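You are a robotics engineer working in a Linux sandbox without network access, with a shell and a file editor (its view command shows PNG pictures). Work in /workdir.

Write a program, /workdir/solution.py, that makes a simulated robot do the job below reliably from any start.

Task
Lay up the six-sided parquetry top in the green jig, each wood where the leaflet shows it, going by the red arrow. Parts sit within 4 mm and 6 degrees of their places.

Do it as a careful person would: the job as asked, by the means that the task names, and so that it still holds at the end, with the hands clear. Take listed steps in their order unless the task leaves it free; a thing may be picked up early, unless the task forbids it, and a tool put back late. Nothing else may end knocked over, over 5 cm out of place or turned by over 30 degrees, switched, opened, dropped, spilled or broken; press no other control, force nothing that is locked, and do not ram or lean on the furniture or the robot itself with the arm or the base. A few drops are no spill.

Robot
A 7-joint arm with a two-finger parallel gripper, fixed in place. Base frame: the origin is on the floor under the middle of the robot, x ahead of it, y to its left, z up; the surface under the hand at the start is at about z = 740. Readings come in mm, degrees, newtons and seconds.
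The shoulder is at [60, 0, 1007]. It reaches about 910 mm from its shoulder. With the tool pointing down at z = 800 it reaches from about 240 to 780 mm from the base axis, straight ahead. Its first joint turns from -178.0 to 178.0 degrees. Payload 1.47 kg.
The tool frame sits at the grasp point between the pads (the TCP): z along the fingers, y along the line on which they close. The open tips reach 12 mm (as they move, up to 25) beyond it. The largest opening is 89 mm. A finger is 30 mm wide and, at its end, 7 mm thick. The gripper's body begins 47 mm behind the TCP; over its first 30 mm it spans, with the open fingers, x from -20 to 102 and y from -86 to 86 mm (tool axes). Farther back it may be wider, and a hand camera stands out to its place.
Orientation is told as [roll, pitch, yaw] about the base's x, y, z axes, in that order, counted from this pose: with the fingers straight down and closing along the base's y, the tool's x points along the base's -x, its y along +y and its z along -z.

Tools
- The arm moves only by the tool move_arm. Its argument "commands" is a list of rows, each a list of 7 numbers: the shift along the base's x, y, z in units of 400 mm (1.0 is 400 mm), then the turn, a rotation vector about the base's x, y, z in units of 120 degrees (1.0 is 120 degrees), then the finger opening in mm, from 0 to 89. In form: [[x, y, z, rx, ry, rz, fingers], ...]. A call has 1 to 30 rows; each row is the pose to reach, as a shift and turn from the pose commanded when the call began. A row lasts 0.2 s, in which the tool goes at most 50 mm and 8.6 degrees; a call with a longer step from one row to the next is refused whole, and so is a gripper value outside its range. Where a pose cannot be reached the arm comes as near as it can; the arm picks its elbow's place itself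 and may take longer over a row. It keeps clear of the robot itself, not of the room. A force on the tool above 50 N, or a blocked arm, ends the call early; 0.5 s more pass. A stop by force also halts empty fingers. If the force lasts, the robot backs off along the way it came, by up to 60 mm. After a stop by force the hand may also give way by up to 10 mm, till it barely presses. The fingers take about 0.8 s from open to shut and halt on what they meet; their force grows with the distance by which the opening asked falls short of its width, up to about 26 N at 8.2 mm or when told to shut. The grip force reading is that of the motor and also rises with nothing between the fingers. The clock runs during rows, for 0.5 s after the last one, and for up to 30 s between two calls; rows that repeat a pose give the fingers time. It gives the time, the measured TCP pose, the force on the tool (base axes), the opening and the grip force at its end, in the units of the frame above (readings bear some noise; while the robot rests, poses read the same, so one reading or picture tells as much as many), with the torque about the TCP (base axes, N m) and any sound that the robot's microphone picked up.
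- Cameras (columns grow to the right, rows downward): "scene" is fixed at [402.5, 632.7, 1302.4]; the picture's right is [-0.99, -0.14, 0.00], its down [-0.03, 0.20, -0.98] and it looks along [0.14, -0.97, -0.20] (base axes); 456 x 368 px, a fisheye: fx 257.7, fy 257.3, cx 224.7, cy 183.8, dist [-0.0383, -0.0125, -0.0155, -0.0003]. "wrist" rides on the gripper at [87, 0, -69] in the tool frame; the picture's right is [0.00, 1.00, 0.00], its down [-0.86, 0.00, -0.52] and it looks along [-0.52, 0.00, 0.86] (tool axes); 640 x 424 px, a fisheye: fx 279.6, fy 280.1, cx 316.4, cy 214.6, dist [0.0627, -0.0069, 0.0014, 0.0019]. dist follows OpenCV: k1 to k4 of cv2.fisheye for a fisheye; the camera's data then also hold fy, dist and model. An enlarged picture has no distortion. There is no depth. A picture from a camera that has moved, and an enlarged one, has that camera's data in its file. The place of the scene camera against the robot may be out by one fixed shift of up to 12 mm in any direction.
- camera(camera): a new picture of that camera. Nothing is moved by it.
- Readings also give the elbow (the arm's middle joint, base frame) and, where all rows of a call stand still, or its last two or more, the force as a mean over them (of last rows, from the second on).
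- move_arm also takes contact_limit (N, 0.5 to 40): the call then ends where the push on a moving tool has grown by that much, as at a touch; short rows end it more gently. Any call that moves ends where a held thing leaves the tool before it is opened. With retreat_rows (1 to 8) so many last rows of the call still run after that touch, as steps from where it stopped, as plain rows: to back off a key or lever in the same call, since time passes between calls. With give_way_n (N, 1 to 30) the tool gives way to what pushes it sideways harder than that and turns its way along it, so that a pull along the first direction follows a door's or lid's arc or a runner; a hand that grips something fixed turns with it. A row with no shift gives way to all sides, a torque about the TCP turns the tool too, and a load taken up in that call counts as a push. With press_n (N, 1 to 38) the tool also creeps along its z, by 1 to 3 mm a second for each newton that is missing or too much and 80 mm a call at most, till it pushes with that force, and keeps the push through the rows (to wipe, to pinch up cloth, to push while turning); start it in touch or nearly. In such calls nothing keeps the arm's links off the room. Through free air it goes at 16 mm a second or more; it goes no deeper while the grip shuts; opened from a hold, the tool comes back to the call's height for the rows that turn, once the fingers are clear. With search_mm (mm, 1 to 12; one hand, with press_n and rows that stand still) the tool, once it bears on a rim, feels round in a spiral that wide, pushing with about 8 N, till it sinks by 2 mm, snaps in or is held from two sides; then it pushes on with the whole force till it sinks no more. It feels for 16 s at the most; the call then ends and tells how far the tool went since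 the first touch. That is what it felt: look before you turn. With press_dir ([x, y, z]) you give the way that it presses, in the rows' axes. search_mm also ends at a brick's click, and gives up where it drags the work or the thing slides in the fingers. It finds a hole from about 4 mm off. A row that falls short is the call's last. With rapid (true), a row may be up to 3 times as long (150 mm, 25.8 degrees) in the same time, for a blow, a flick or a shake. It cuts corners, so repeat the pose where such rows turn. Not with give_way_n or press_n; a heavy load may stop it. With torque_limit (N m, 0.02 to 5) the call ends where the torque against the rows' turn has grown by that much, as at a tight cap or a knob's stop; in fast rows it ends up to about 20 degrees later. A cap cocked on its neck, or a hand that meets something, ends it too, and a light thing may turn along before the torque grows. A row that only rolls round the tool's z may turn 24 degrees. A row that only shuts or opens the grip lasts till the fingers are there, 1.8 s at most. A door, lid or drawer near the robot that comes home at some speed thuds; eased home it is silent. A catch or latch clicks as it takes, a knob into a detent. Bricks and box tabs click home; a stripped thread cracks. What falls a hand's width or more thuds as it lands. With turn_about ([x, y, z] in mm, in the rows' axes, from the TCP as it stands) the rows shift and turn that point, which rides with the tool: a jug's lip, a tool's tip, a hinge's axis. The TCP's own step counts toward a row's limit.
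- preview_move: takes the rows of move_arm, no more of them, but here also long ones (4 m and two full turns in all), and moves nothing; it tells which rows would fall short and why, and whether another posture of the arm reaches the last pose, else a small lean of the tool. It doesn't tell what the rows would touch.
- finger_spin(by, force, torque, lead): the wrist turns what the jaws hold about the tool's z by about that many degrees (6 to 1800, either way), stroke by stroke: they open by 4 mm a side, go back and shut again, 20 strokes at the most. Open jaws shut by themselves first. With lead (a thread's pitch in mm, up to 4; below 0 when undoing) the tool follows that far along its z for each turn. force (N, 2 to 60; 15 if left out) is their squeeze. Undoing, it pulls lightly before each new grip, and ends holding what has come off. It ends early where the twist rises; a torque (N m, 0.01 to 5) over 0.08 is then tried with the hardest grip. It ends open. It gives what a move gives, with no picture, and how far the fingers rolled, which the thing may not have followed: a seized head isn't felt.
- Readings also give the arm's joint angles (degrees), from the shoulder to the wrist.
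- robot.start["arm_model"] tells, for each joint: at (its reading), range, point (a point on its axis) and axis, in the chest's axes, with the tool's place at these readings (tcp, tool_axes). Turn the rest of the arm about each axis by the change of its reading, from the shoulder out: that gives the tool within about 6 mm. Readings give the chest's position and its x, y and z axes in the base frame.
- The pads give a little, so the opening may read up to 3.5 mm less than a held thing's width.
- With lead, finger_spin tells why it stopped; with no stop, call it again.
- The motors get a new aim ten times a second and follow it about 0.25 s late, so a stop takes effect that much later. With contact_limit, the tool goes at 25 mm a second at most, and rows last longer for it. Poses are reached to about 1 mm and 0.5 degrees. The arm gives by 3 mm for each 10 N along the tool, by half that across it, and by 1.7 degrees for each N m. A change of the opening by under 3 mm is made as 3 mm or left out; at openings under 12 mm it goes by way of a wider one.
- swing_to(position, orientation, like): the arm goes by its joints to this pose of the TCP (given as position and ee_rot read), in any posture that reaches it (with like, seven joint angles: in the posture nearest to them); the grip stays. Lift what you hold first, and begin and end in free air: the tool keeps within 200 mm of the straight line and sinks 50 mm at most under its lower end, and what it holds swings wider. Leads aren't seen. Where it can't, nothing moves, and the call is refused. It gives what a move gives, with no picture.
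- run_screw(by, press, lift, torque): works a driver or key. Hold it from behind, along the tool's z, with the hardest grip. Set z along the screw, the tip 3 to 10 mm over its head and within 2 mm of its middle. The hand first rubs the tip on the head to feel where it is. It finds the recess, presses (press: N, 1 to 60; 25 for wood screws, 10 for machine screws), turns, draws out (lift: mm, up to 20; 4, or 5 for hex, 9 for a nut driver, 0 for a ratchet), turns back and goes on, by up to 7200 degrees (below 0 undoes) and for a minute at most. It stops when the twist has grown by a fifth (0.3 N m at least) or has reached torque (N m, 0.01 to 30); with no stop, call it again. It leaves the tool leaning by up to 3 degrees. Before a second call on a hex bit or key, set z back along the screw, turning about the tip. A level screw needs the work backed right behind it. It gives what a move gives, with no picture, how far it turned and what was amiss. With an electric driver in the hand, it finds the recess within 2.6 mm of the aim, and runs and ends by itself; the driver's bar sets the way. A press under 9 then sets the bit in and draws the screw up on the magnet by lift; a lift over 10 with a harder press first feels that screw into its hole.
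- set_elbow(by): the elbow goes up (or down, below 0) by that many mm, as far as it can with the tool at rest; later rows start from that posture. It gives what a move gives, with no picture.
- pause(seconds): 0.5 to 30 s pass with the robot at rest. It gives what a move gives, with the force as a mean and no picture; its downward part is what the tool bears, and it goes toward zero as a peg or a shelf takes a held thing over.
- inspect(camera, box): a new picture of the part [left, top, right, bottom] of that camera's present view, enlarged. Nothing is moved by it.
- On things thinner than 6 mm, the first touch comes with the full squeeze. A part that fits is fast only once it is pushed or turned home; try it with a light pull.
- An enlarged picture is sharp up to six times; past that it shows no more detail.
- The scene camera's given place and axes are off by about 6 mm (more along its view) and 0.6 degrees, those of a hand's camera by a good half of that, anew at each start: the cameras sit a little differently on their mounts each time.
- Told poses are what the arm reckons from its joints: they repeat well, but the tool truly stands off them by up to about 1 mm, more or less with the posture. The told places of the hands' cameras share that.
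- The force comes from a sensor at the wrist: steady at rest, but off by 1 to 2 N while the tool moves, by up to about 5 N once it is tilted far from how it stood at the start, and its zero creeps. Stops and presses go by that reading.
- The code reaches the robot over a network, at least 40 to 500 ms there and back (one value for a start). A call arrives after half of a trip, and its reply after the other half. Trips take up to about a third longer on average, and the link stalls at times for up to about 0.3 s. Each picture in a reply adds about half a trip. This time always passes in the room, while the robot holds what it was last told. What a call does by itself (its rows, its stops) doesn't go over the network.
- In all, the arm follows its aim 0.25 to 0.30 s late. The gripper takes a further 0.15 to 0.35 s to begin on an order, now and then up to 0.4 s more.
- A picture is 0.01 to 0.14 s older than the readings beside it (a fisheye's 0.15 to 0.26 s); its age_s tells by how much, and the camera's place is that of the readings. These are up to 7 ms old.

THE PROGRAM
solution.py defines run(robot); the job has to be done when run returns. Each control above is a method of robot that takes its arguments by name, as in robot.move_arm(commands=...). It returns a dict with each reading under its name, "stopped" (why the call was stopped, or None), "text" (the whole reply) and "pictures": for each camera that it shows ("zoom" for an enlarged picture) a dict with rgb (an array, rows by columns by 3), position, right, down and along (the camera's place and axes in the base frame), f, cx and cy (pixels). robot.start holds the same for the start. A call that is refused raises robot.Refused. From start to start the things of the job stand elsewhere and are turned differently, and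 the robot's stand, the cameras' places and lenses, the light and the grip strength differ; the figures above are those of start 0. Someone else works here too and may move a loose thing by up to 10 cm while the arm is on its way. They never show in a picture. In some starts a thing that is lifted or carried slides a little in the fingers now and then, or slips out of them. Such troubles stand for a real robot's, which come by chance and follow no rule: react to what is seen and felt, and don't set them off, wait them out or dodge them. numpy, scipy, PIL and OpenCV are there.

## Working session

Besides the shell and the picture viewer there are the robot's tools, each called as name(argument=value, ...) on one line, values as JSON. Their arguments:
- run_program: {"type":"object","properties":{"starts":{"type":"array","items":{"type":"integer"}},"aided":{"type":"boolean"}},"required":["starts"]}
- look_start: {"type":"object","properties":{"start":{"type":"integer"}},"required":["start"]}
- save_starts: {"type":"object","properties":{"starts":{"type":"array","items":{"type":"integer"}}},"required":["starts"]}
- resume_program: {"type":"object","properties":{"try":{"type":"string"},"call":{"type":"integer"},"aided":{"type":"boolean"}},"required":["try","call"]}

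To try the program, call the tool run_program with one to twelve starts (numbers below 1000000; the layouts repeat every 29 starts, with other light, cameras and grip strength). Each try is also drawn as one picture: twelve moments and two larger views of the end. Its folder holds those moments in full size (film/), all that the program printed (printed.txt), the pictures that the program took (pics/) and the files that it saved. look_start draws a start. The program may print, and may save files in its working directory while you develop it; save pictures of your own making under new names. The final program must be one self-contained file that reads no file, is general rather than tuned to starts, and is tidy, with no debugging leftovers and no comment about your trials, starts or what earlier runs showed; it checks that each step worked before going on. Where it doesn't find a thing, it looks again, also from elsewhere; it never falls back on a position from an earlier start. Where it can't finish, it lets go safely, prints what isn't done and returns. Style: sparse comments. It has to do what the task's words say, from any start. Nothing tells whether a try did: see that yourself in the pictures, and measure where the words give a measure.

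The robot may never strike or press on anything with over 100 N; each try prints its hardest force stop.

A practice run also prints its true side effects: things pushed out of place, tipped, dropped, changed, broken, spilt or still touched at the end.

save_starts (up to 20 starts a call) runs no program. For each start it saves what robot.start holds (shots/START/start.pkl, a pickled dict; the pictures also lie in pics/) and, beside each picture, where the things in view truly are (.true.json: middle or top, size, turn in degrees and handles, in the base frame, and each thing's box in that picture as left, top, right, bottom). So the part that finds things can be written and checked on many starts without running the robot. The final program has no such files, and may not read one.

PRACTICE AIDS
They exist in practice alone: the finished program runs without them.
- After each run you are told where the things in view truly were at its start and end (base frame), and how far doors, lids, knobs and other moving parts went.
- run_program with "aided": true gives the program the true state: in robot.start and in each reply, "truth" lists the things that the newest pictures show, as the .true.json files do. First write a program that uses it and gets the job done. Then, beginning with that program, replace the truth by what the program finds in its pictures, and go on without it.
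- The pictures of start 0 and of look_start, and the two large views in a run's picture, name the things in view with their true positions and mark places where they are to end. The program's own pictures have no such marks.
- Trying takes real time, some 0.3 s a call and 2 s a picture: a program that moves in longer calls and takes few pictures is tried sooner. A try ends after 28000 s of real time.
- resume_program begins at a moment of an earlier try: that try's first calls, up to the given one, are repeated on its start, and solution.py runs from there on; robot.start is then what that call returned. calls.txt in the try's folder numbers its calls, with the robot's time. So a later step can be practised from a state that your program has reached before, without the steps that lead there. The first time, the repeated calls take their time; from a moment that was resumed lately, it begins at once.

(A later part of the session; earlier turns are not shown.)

View /tmp/a.png

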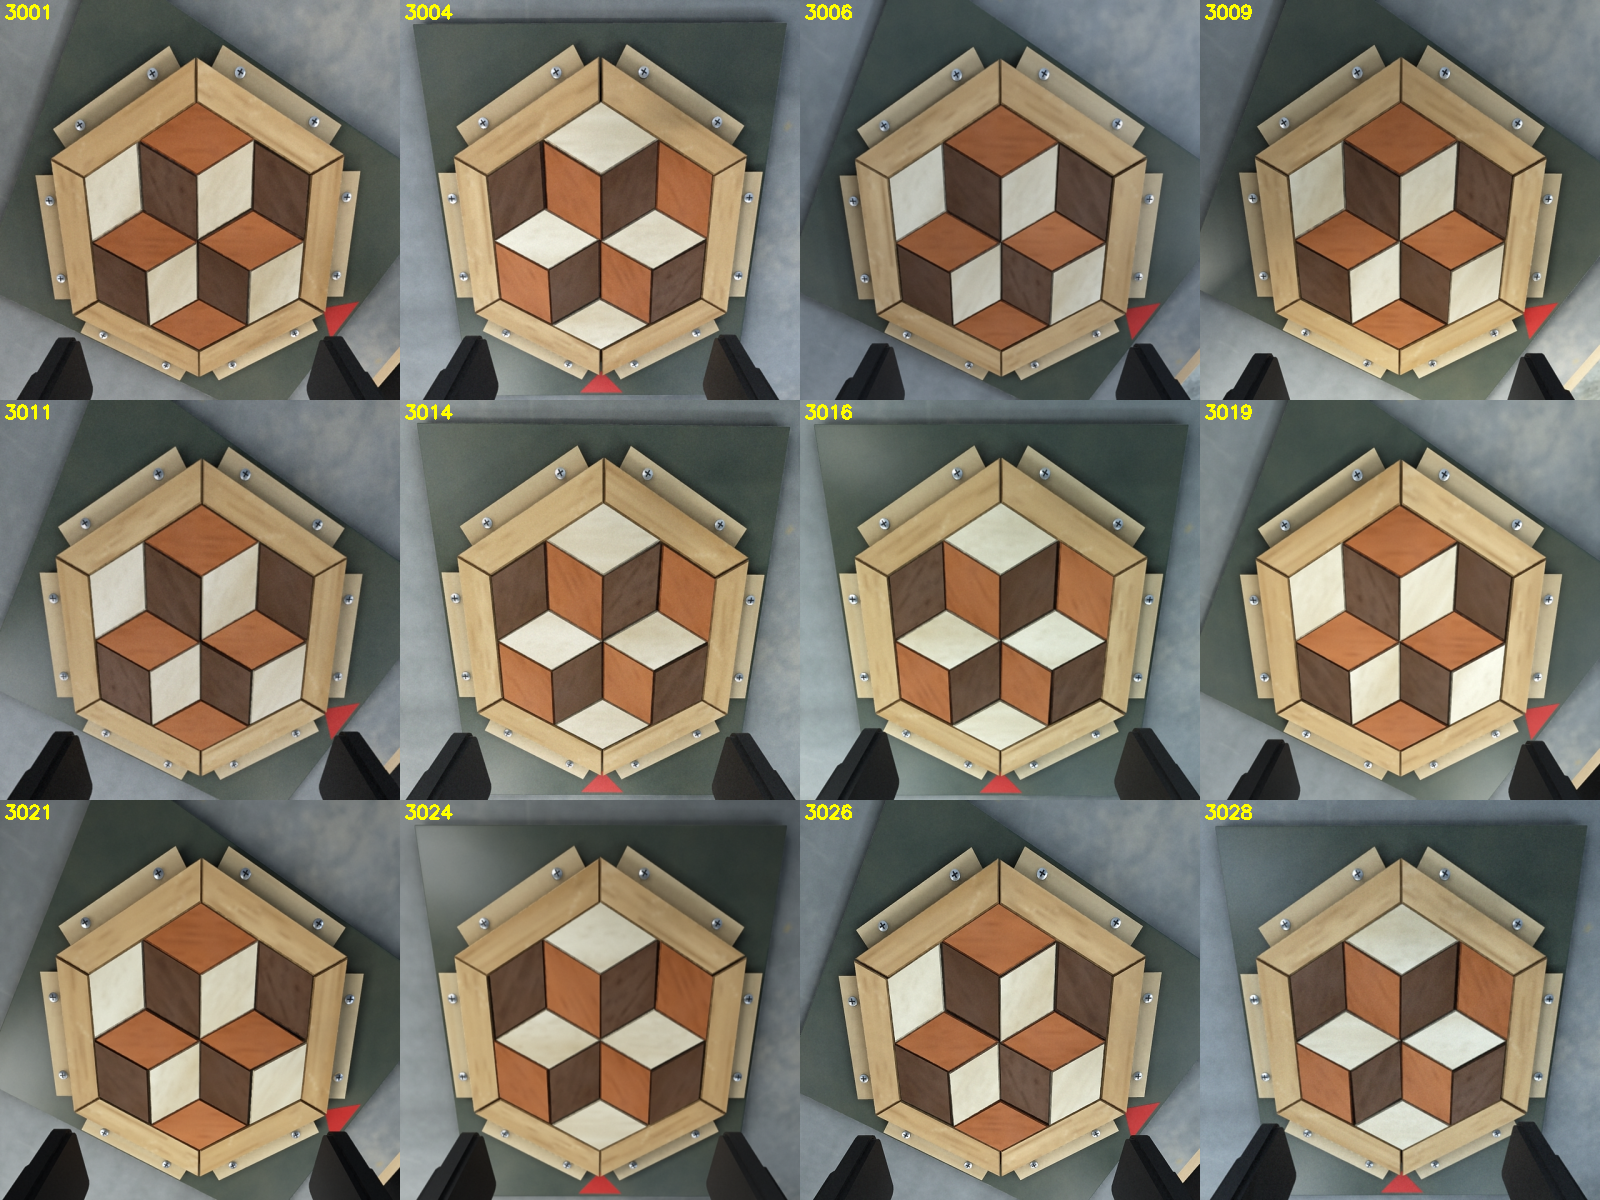

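View /tmp/b.png

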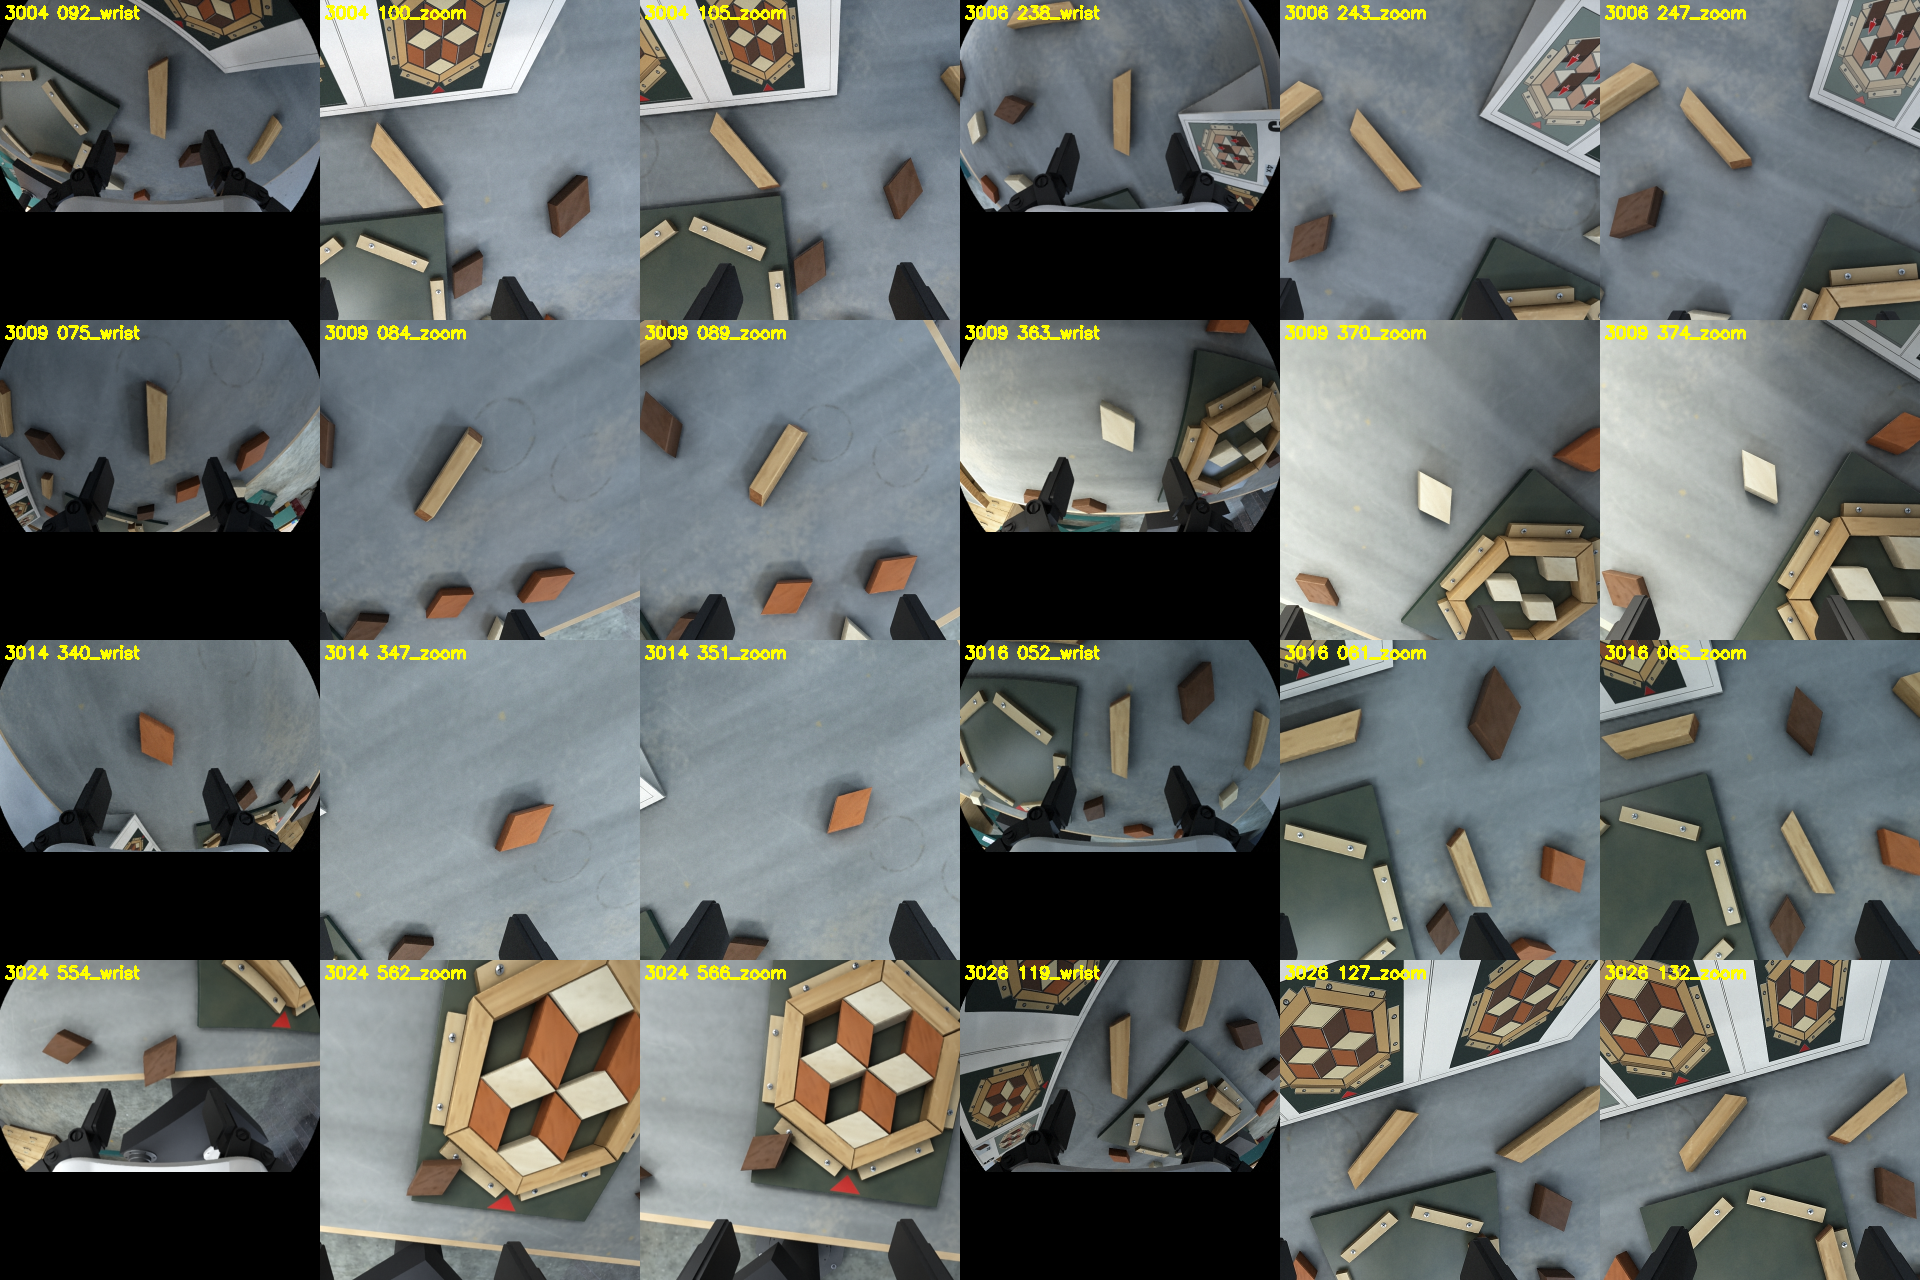

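View /tmp/c.png

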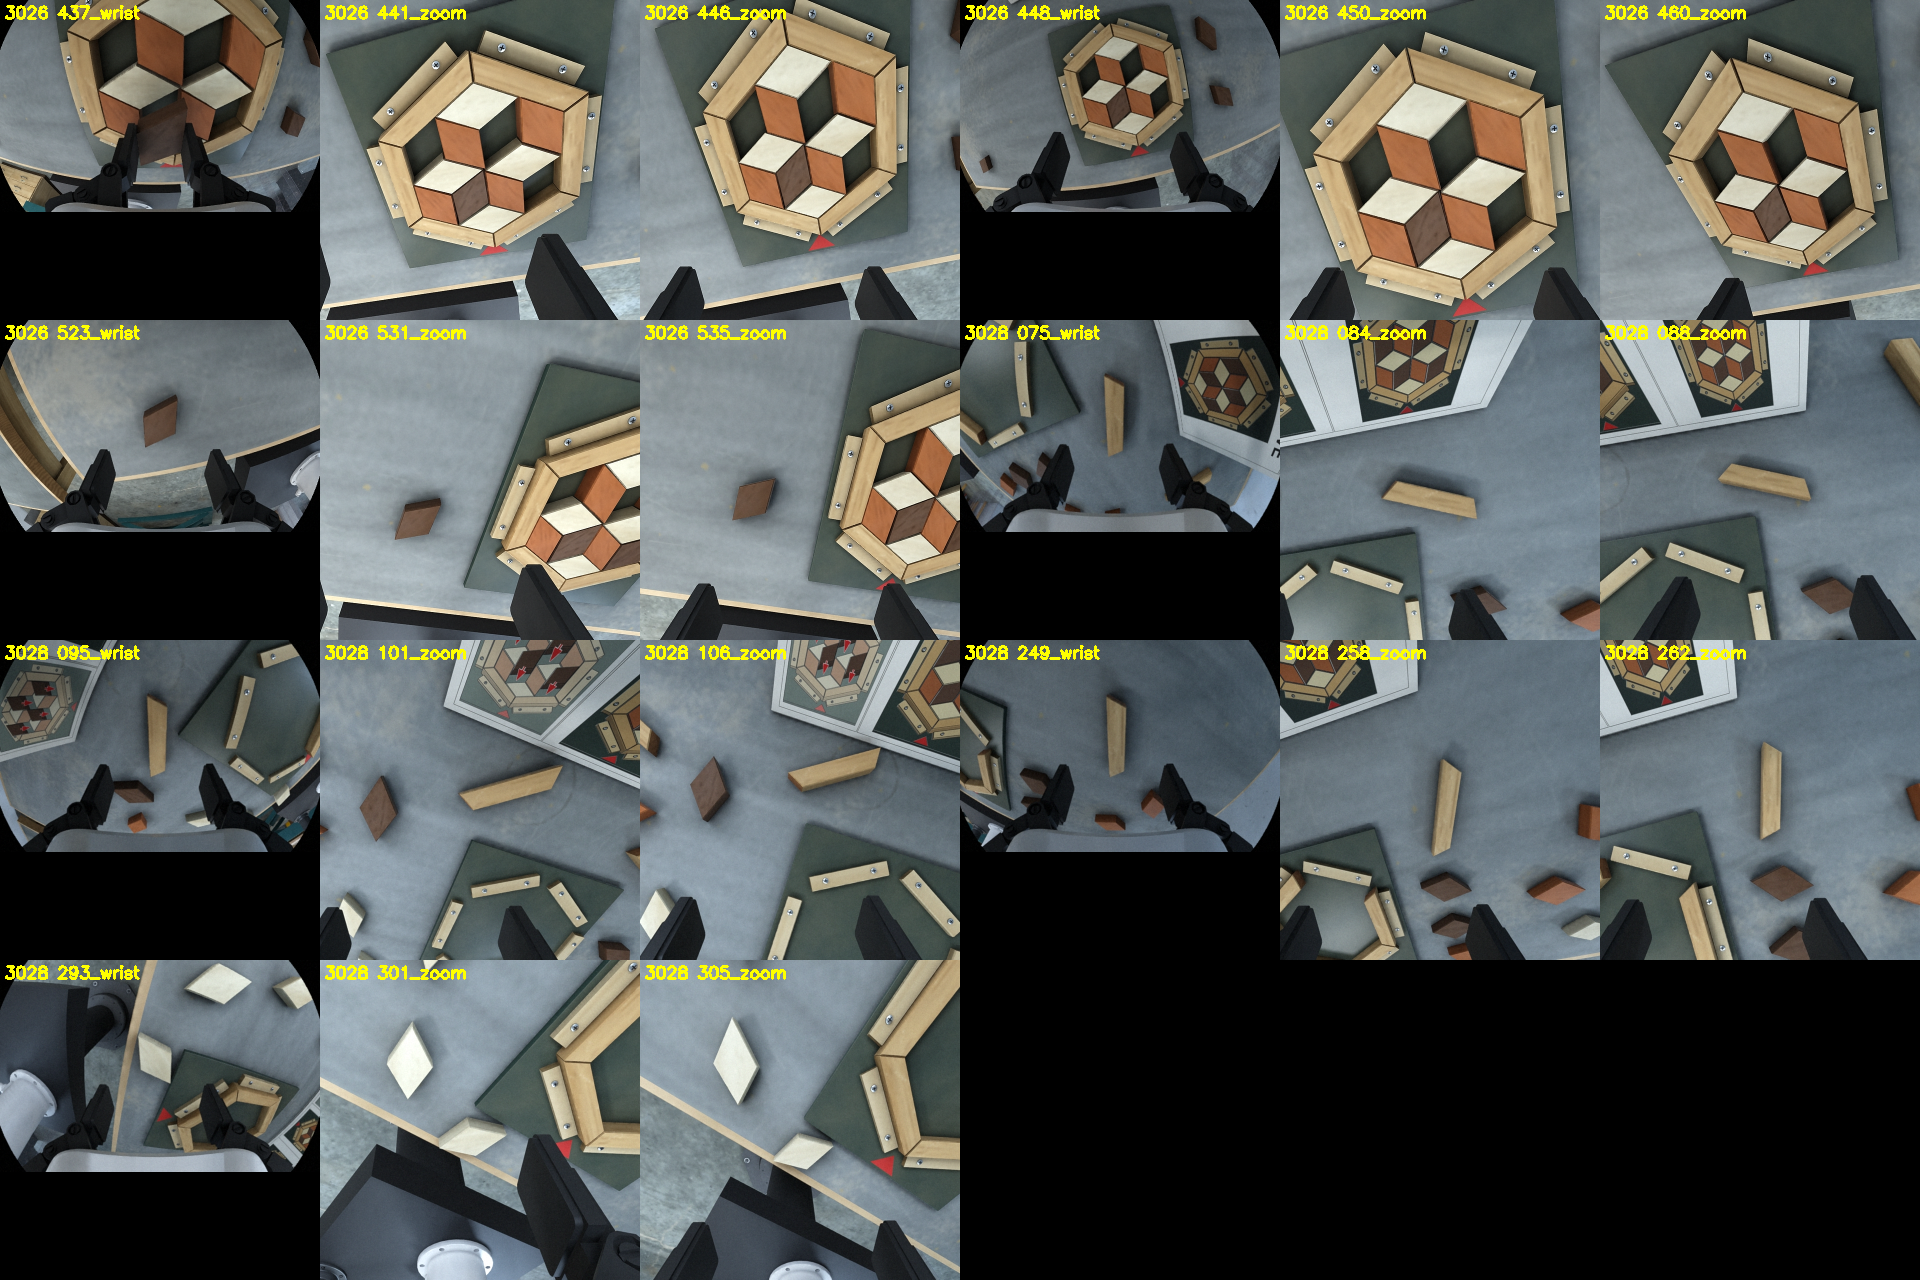

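View /workdir/runs/033_start3026/film.png

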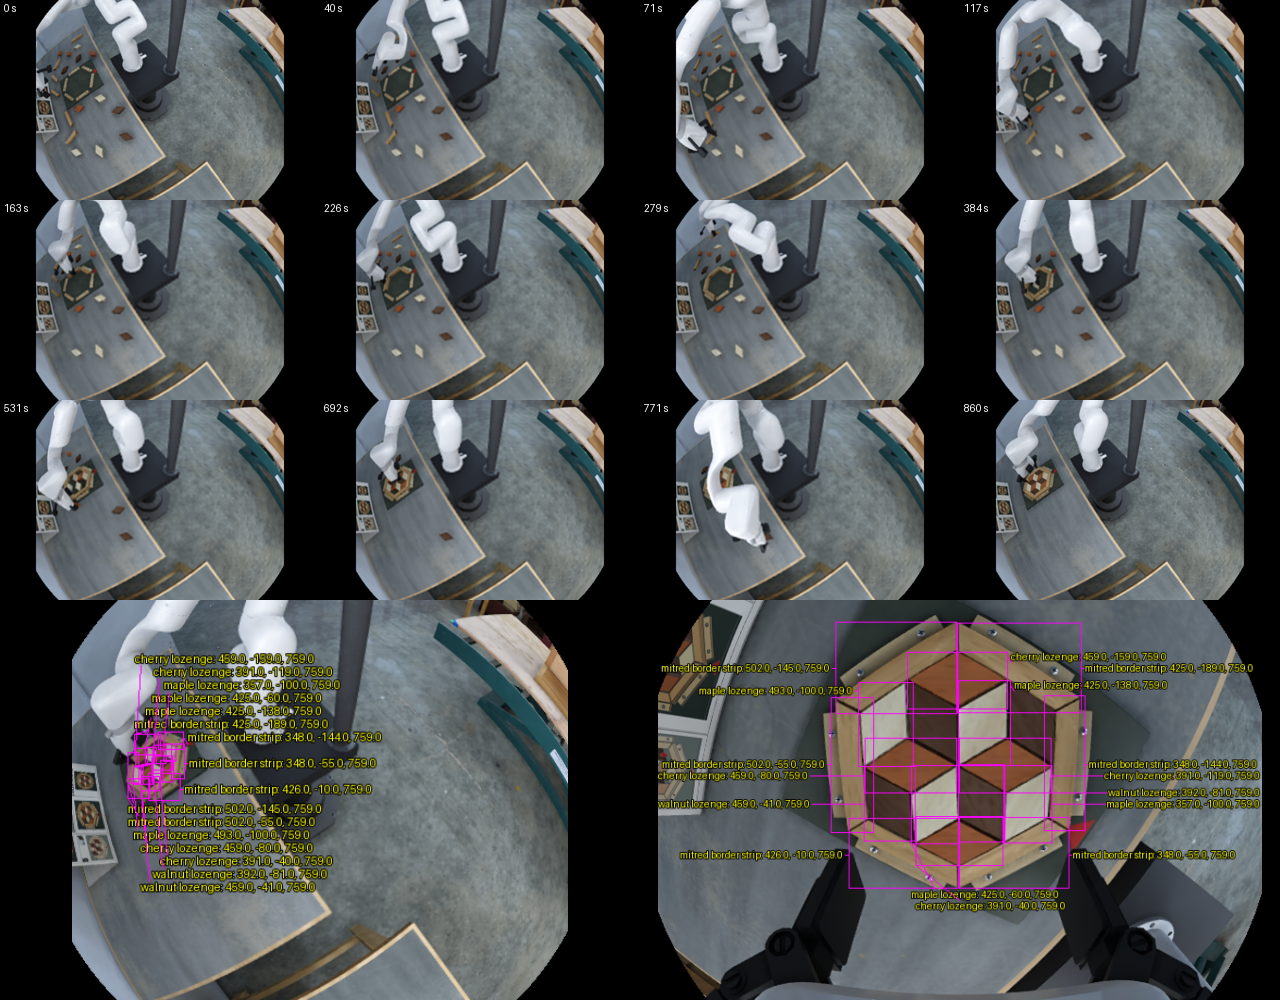

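```bash
cd /workdir && cat > /tmp/m.py <<'E'
import numpy as np
D={3001:"348 5 -60;503 6 60;348 95 -120;425 -39 0;503 95 120;425 140 -180;357 50 -90;493 50 -90;426 10 90;425 90 -90;391 108 30;459 -9 -150;391 31 30;459 70 30;459 31 -30;460 109 -30",
3004:"398 55 -60;552 55 60;398 145 -120;475 190 -180;475 11 0;552 145 120;407 101 -89;476 140 -90;475 61 91;543 100 -90;508 119 30;509 41 -149;441 159 30;441 81 -150;441 42 150;509 80 150",
3006:"575 190 180;498 56 -60;653 56 60;652 145 120;498 145 -120;575 11 0;507 101 -90;643 100 -90;575 61 90;575 139 -90;610 120 -150;542 159 -150;542 81 30;609 41 30;541 119 -30;610 80 150",
3009:"448 145 -120;525 190 -180;602 56 60;448 55 -60;602 145 120;525 11 0;593 100 90;525 139 90;525 61 -90;457 101 -90;559 41 -150;560 120 -150;492 81 30;492 159 -149;492 41 150;559 159 -30",
3011:"419 285 -15;465 458 165;528 394 105;356 348 -75;379 435 -135;505 308 45;470 343 135;490 419 -46;414 399 -45;394 323 -45;376 389 -105;452 410 -106;433 334 75;507 354 75;424 437 -166;404 362 -165",
3014:"502 56 60;348 145 -120;425 190 -180;348 55 -60;502 145 120;425 11 0;425 61 -90;425 139 90;358 100 90;493 100 90;458 41 -150;391 158 -150;391 80 30;459 120 -150;459 81 -31;458 159 -30",
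3016:"398 95 -120;552 6 60;476 -39 0;398 6 -60;475 140 -180;552 95 120;476 89 -90;476 11 -90;543 50 90;407 51 -90;441 31 29;510 70 30;509 -9 -150;442 109 30;509 109 -31;442 70 150",
3019:"552 -95 60;552 -5 120;398 -94 -60;475 -139 0;475 40 -180;398 -5 -120;476 -10 90;407 -49 90;543 -50 -90;476 -88 89;441 9 -151;509 -108 -149;510 -30 -150;442 -69 30;509 -69 150;442 -30 150",
3021:"419 214 -15;356 277 -75;505 237 45;379 364 -135;528 323 105;465 387 165;414 328 135;490 349 -45;470 273 -45;394 252 135;452 339 -105;432 264 -106;377 318 -104;508 283 -105;460 235 16;425 367 -165",
3024:"429 422 165;470 273 45;321 313 -75;493 360 105;344 399 -135;383 250 -15;380 364 135;455 384 -45;434 309 -45;359 288 134;341 355 75;396 298 -105;418 374 -105;472 318 -106;445 347 -165;369 326 14",
3026:"502 -145 60;348 -144 -60;425 -189 0;348 -55 -120;502 -55 120;426 -10 -180;425 -138 90;493 -100 -90;425 -60 91;357 -100 -90;459 -80 -149;391 -119 30;459 -159 30;391 -40 -150;392 -81 -29;459 -41 151",
3028:"398 95 -120;475 139 -180;553 94 120;553 6 60;398 5 -60;475 -39 0;543 50 -90;475 11 90;407 49 -90;475 90 -89;441 109 30;509 70 29;441 30 30;509 -9 -150;440 -8 150;510 109 -30"}
u=lambda a:np.array([np.cos(np.radians(a)),np.sin(np.radians(a))])
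rot=lambda a:np.array([u(a),u(a+90)]).T
M=[(67.5,0),(-67.5,0),(0,38.97),(0,-38.97)]
S={'s':[(89.05*u(a),a+90) for a in range(30,360,60)],'m':[(np.array(p),90) for p in M],'c':[(rot(-60)@p,30) for p in M],'w':[(rot(60)@p,150) for p in M]}
for k,v in D.items():
    P=np.array([[float(x) for x in r.split()] for r in v.split(';')]); c=P[:6,:2].mean(0); yaw=45 if P[0,2]%60 else 0
    E=[]
    for kind,p in zip('ssssssmmmmccccww',P):
        l=rot(-yaw)@(p[:2]-c); q,a=min(S[kind],key=lambda s:np.linalg.norm(s[0]-l)); per=360 if kind=='s' else 180
        E.append((np.linalg.norm(q-l),abs((p[2]-yaw-a+per/2)%per-per/2)))
    print(k,np.round(c,1),np.round(np.max(E,0),1))
E
python3 /tmp/m.py; md5sum solution.py dev/final_v4.py runs/033_start3001/solution.py; grep -nE "dbg|keep\(|pickle|truth|open\(" solution.py
```

```text
3001 [425.3  50.3] [1.5 0. ]
3004 [475.  100.2] [1.3 1. ]
3006 [575.2 100.5] [1.5 0. ]
3009 [525.  100.3] [1.3 1. ]
3011 [442.  371.3] [1.1 1. ]
3014 [425.  100.3] [1.2 1. ]
3016 [475.2  50.5] [1.1 1. ]
3019 [475.  -49.7] [1.3 1. ]
3021 [442.  300.3] [1.5 1. ]
3024 [406.7 336.2] [1.4 1. ]
3026 [425.2 -99.7] [1.3 1. ]
3028 [475.3  50. ] [1.6 1. ]
e5a20ba17ffd9beef614eddb5ce558b6  solution.py
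e5a20ba17ffd9beef614eddb5ce558b6  dev/final_v4.py
e5a20ba17ffd9beef614eddb5ce558b6  runs/033_start3001/solution.py
```

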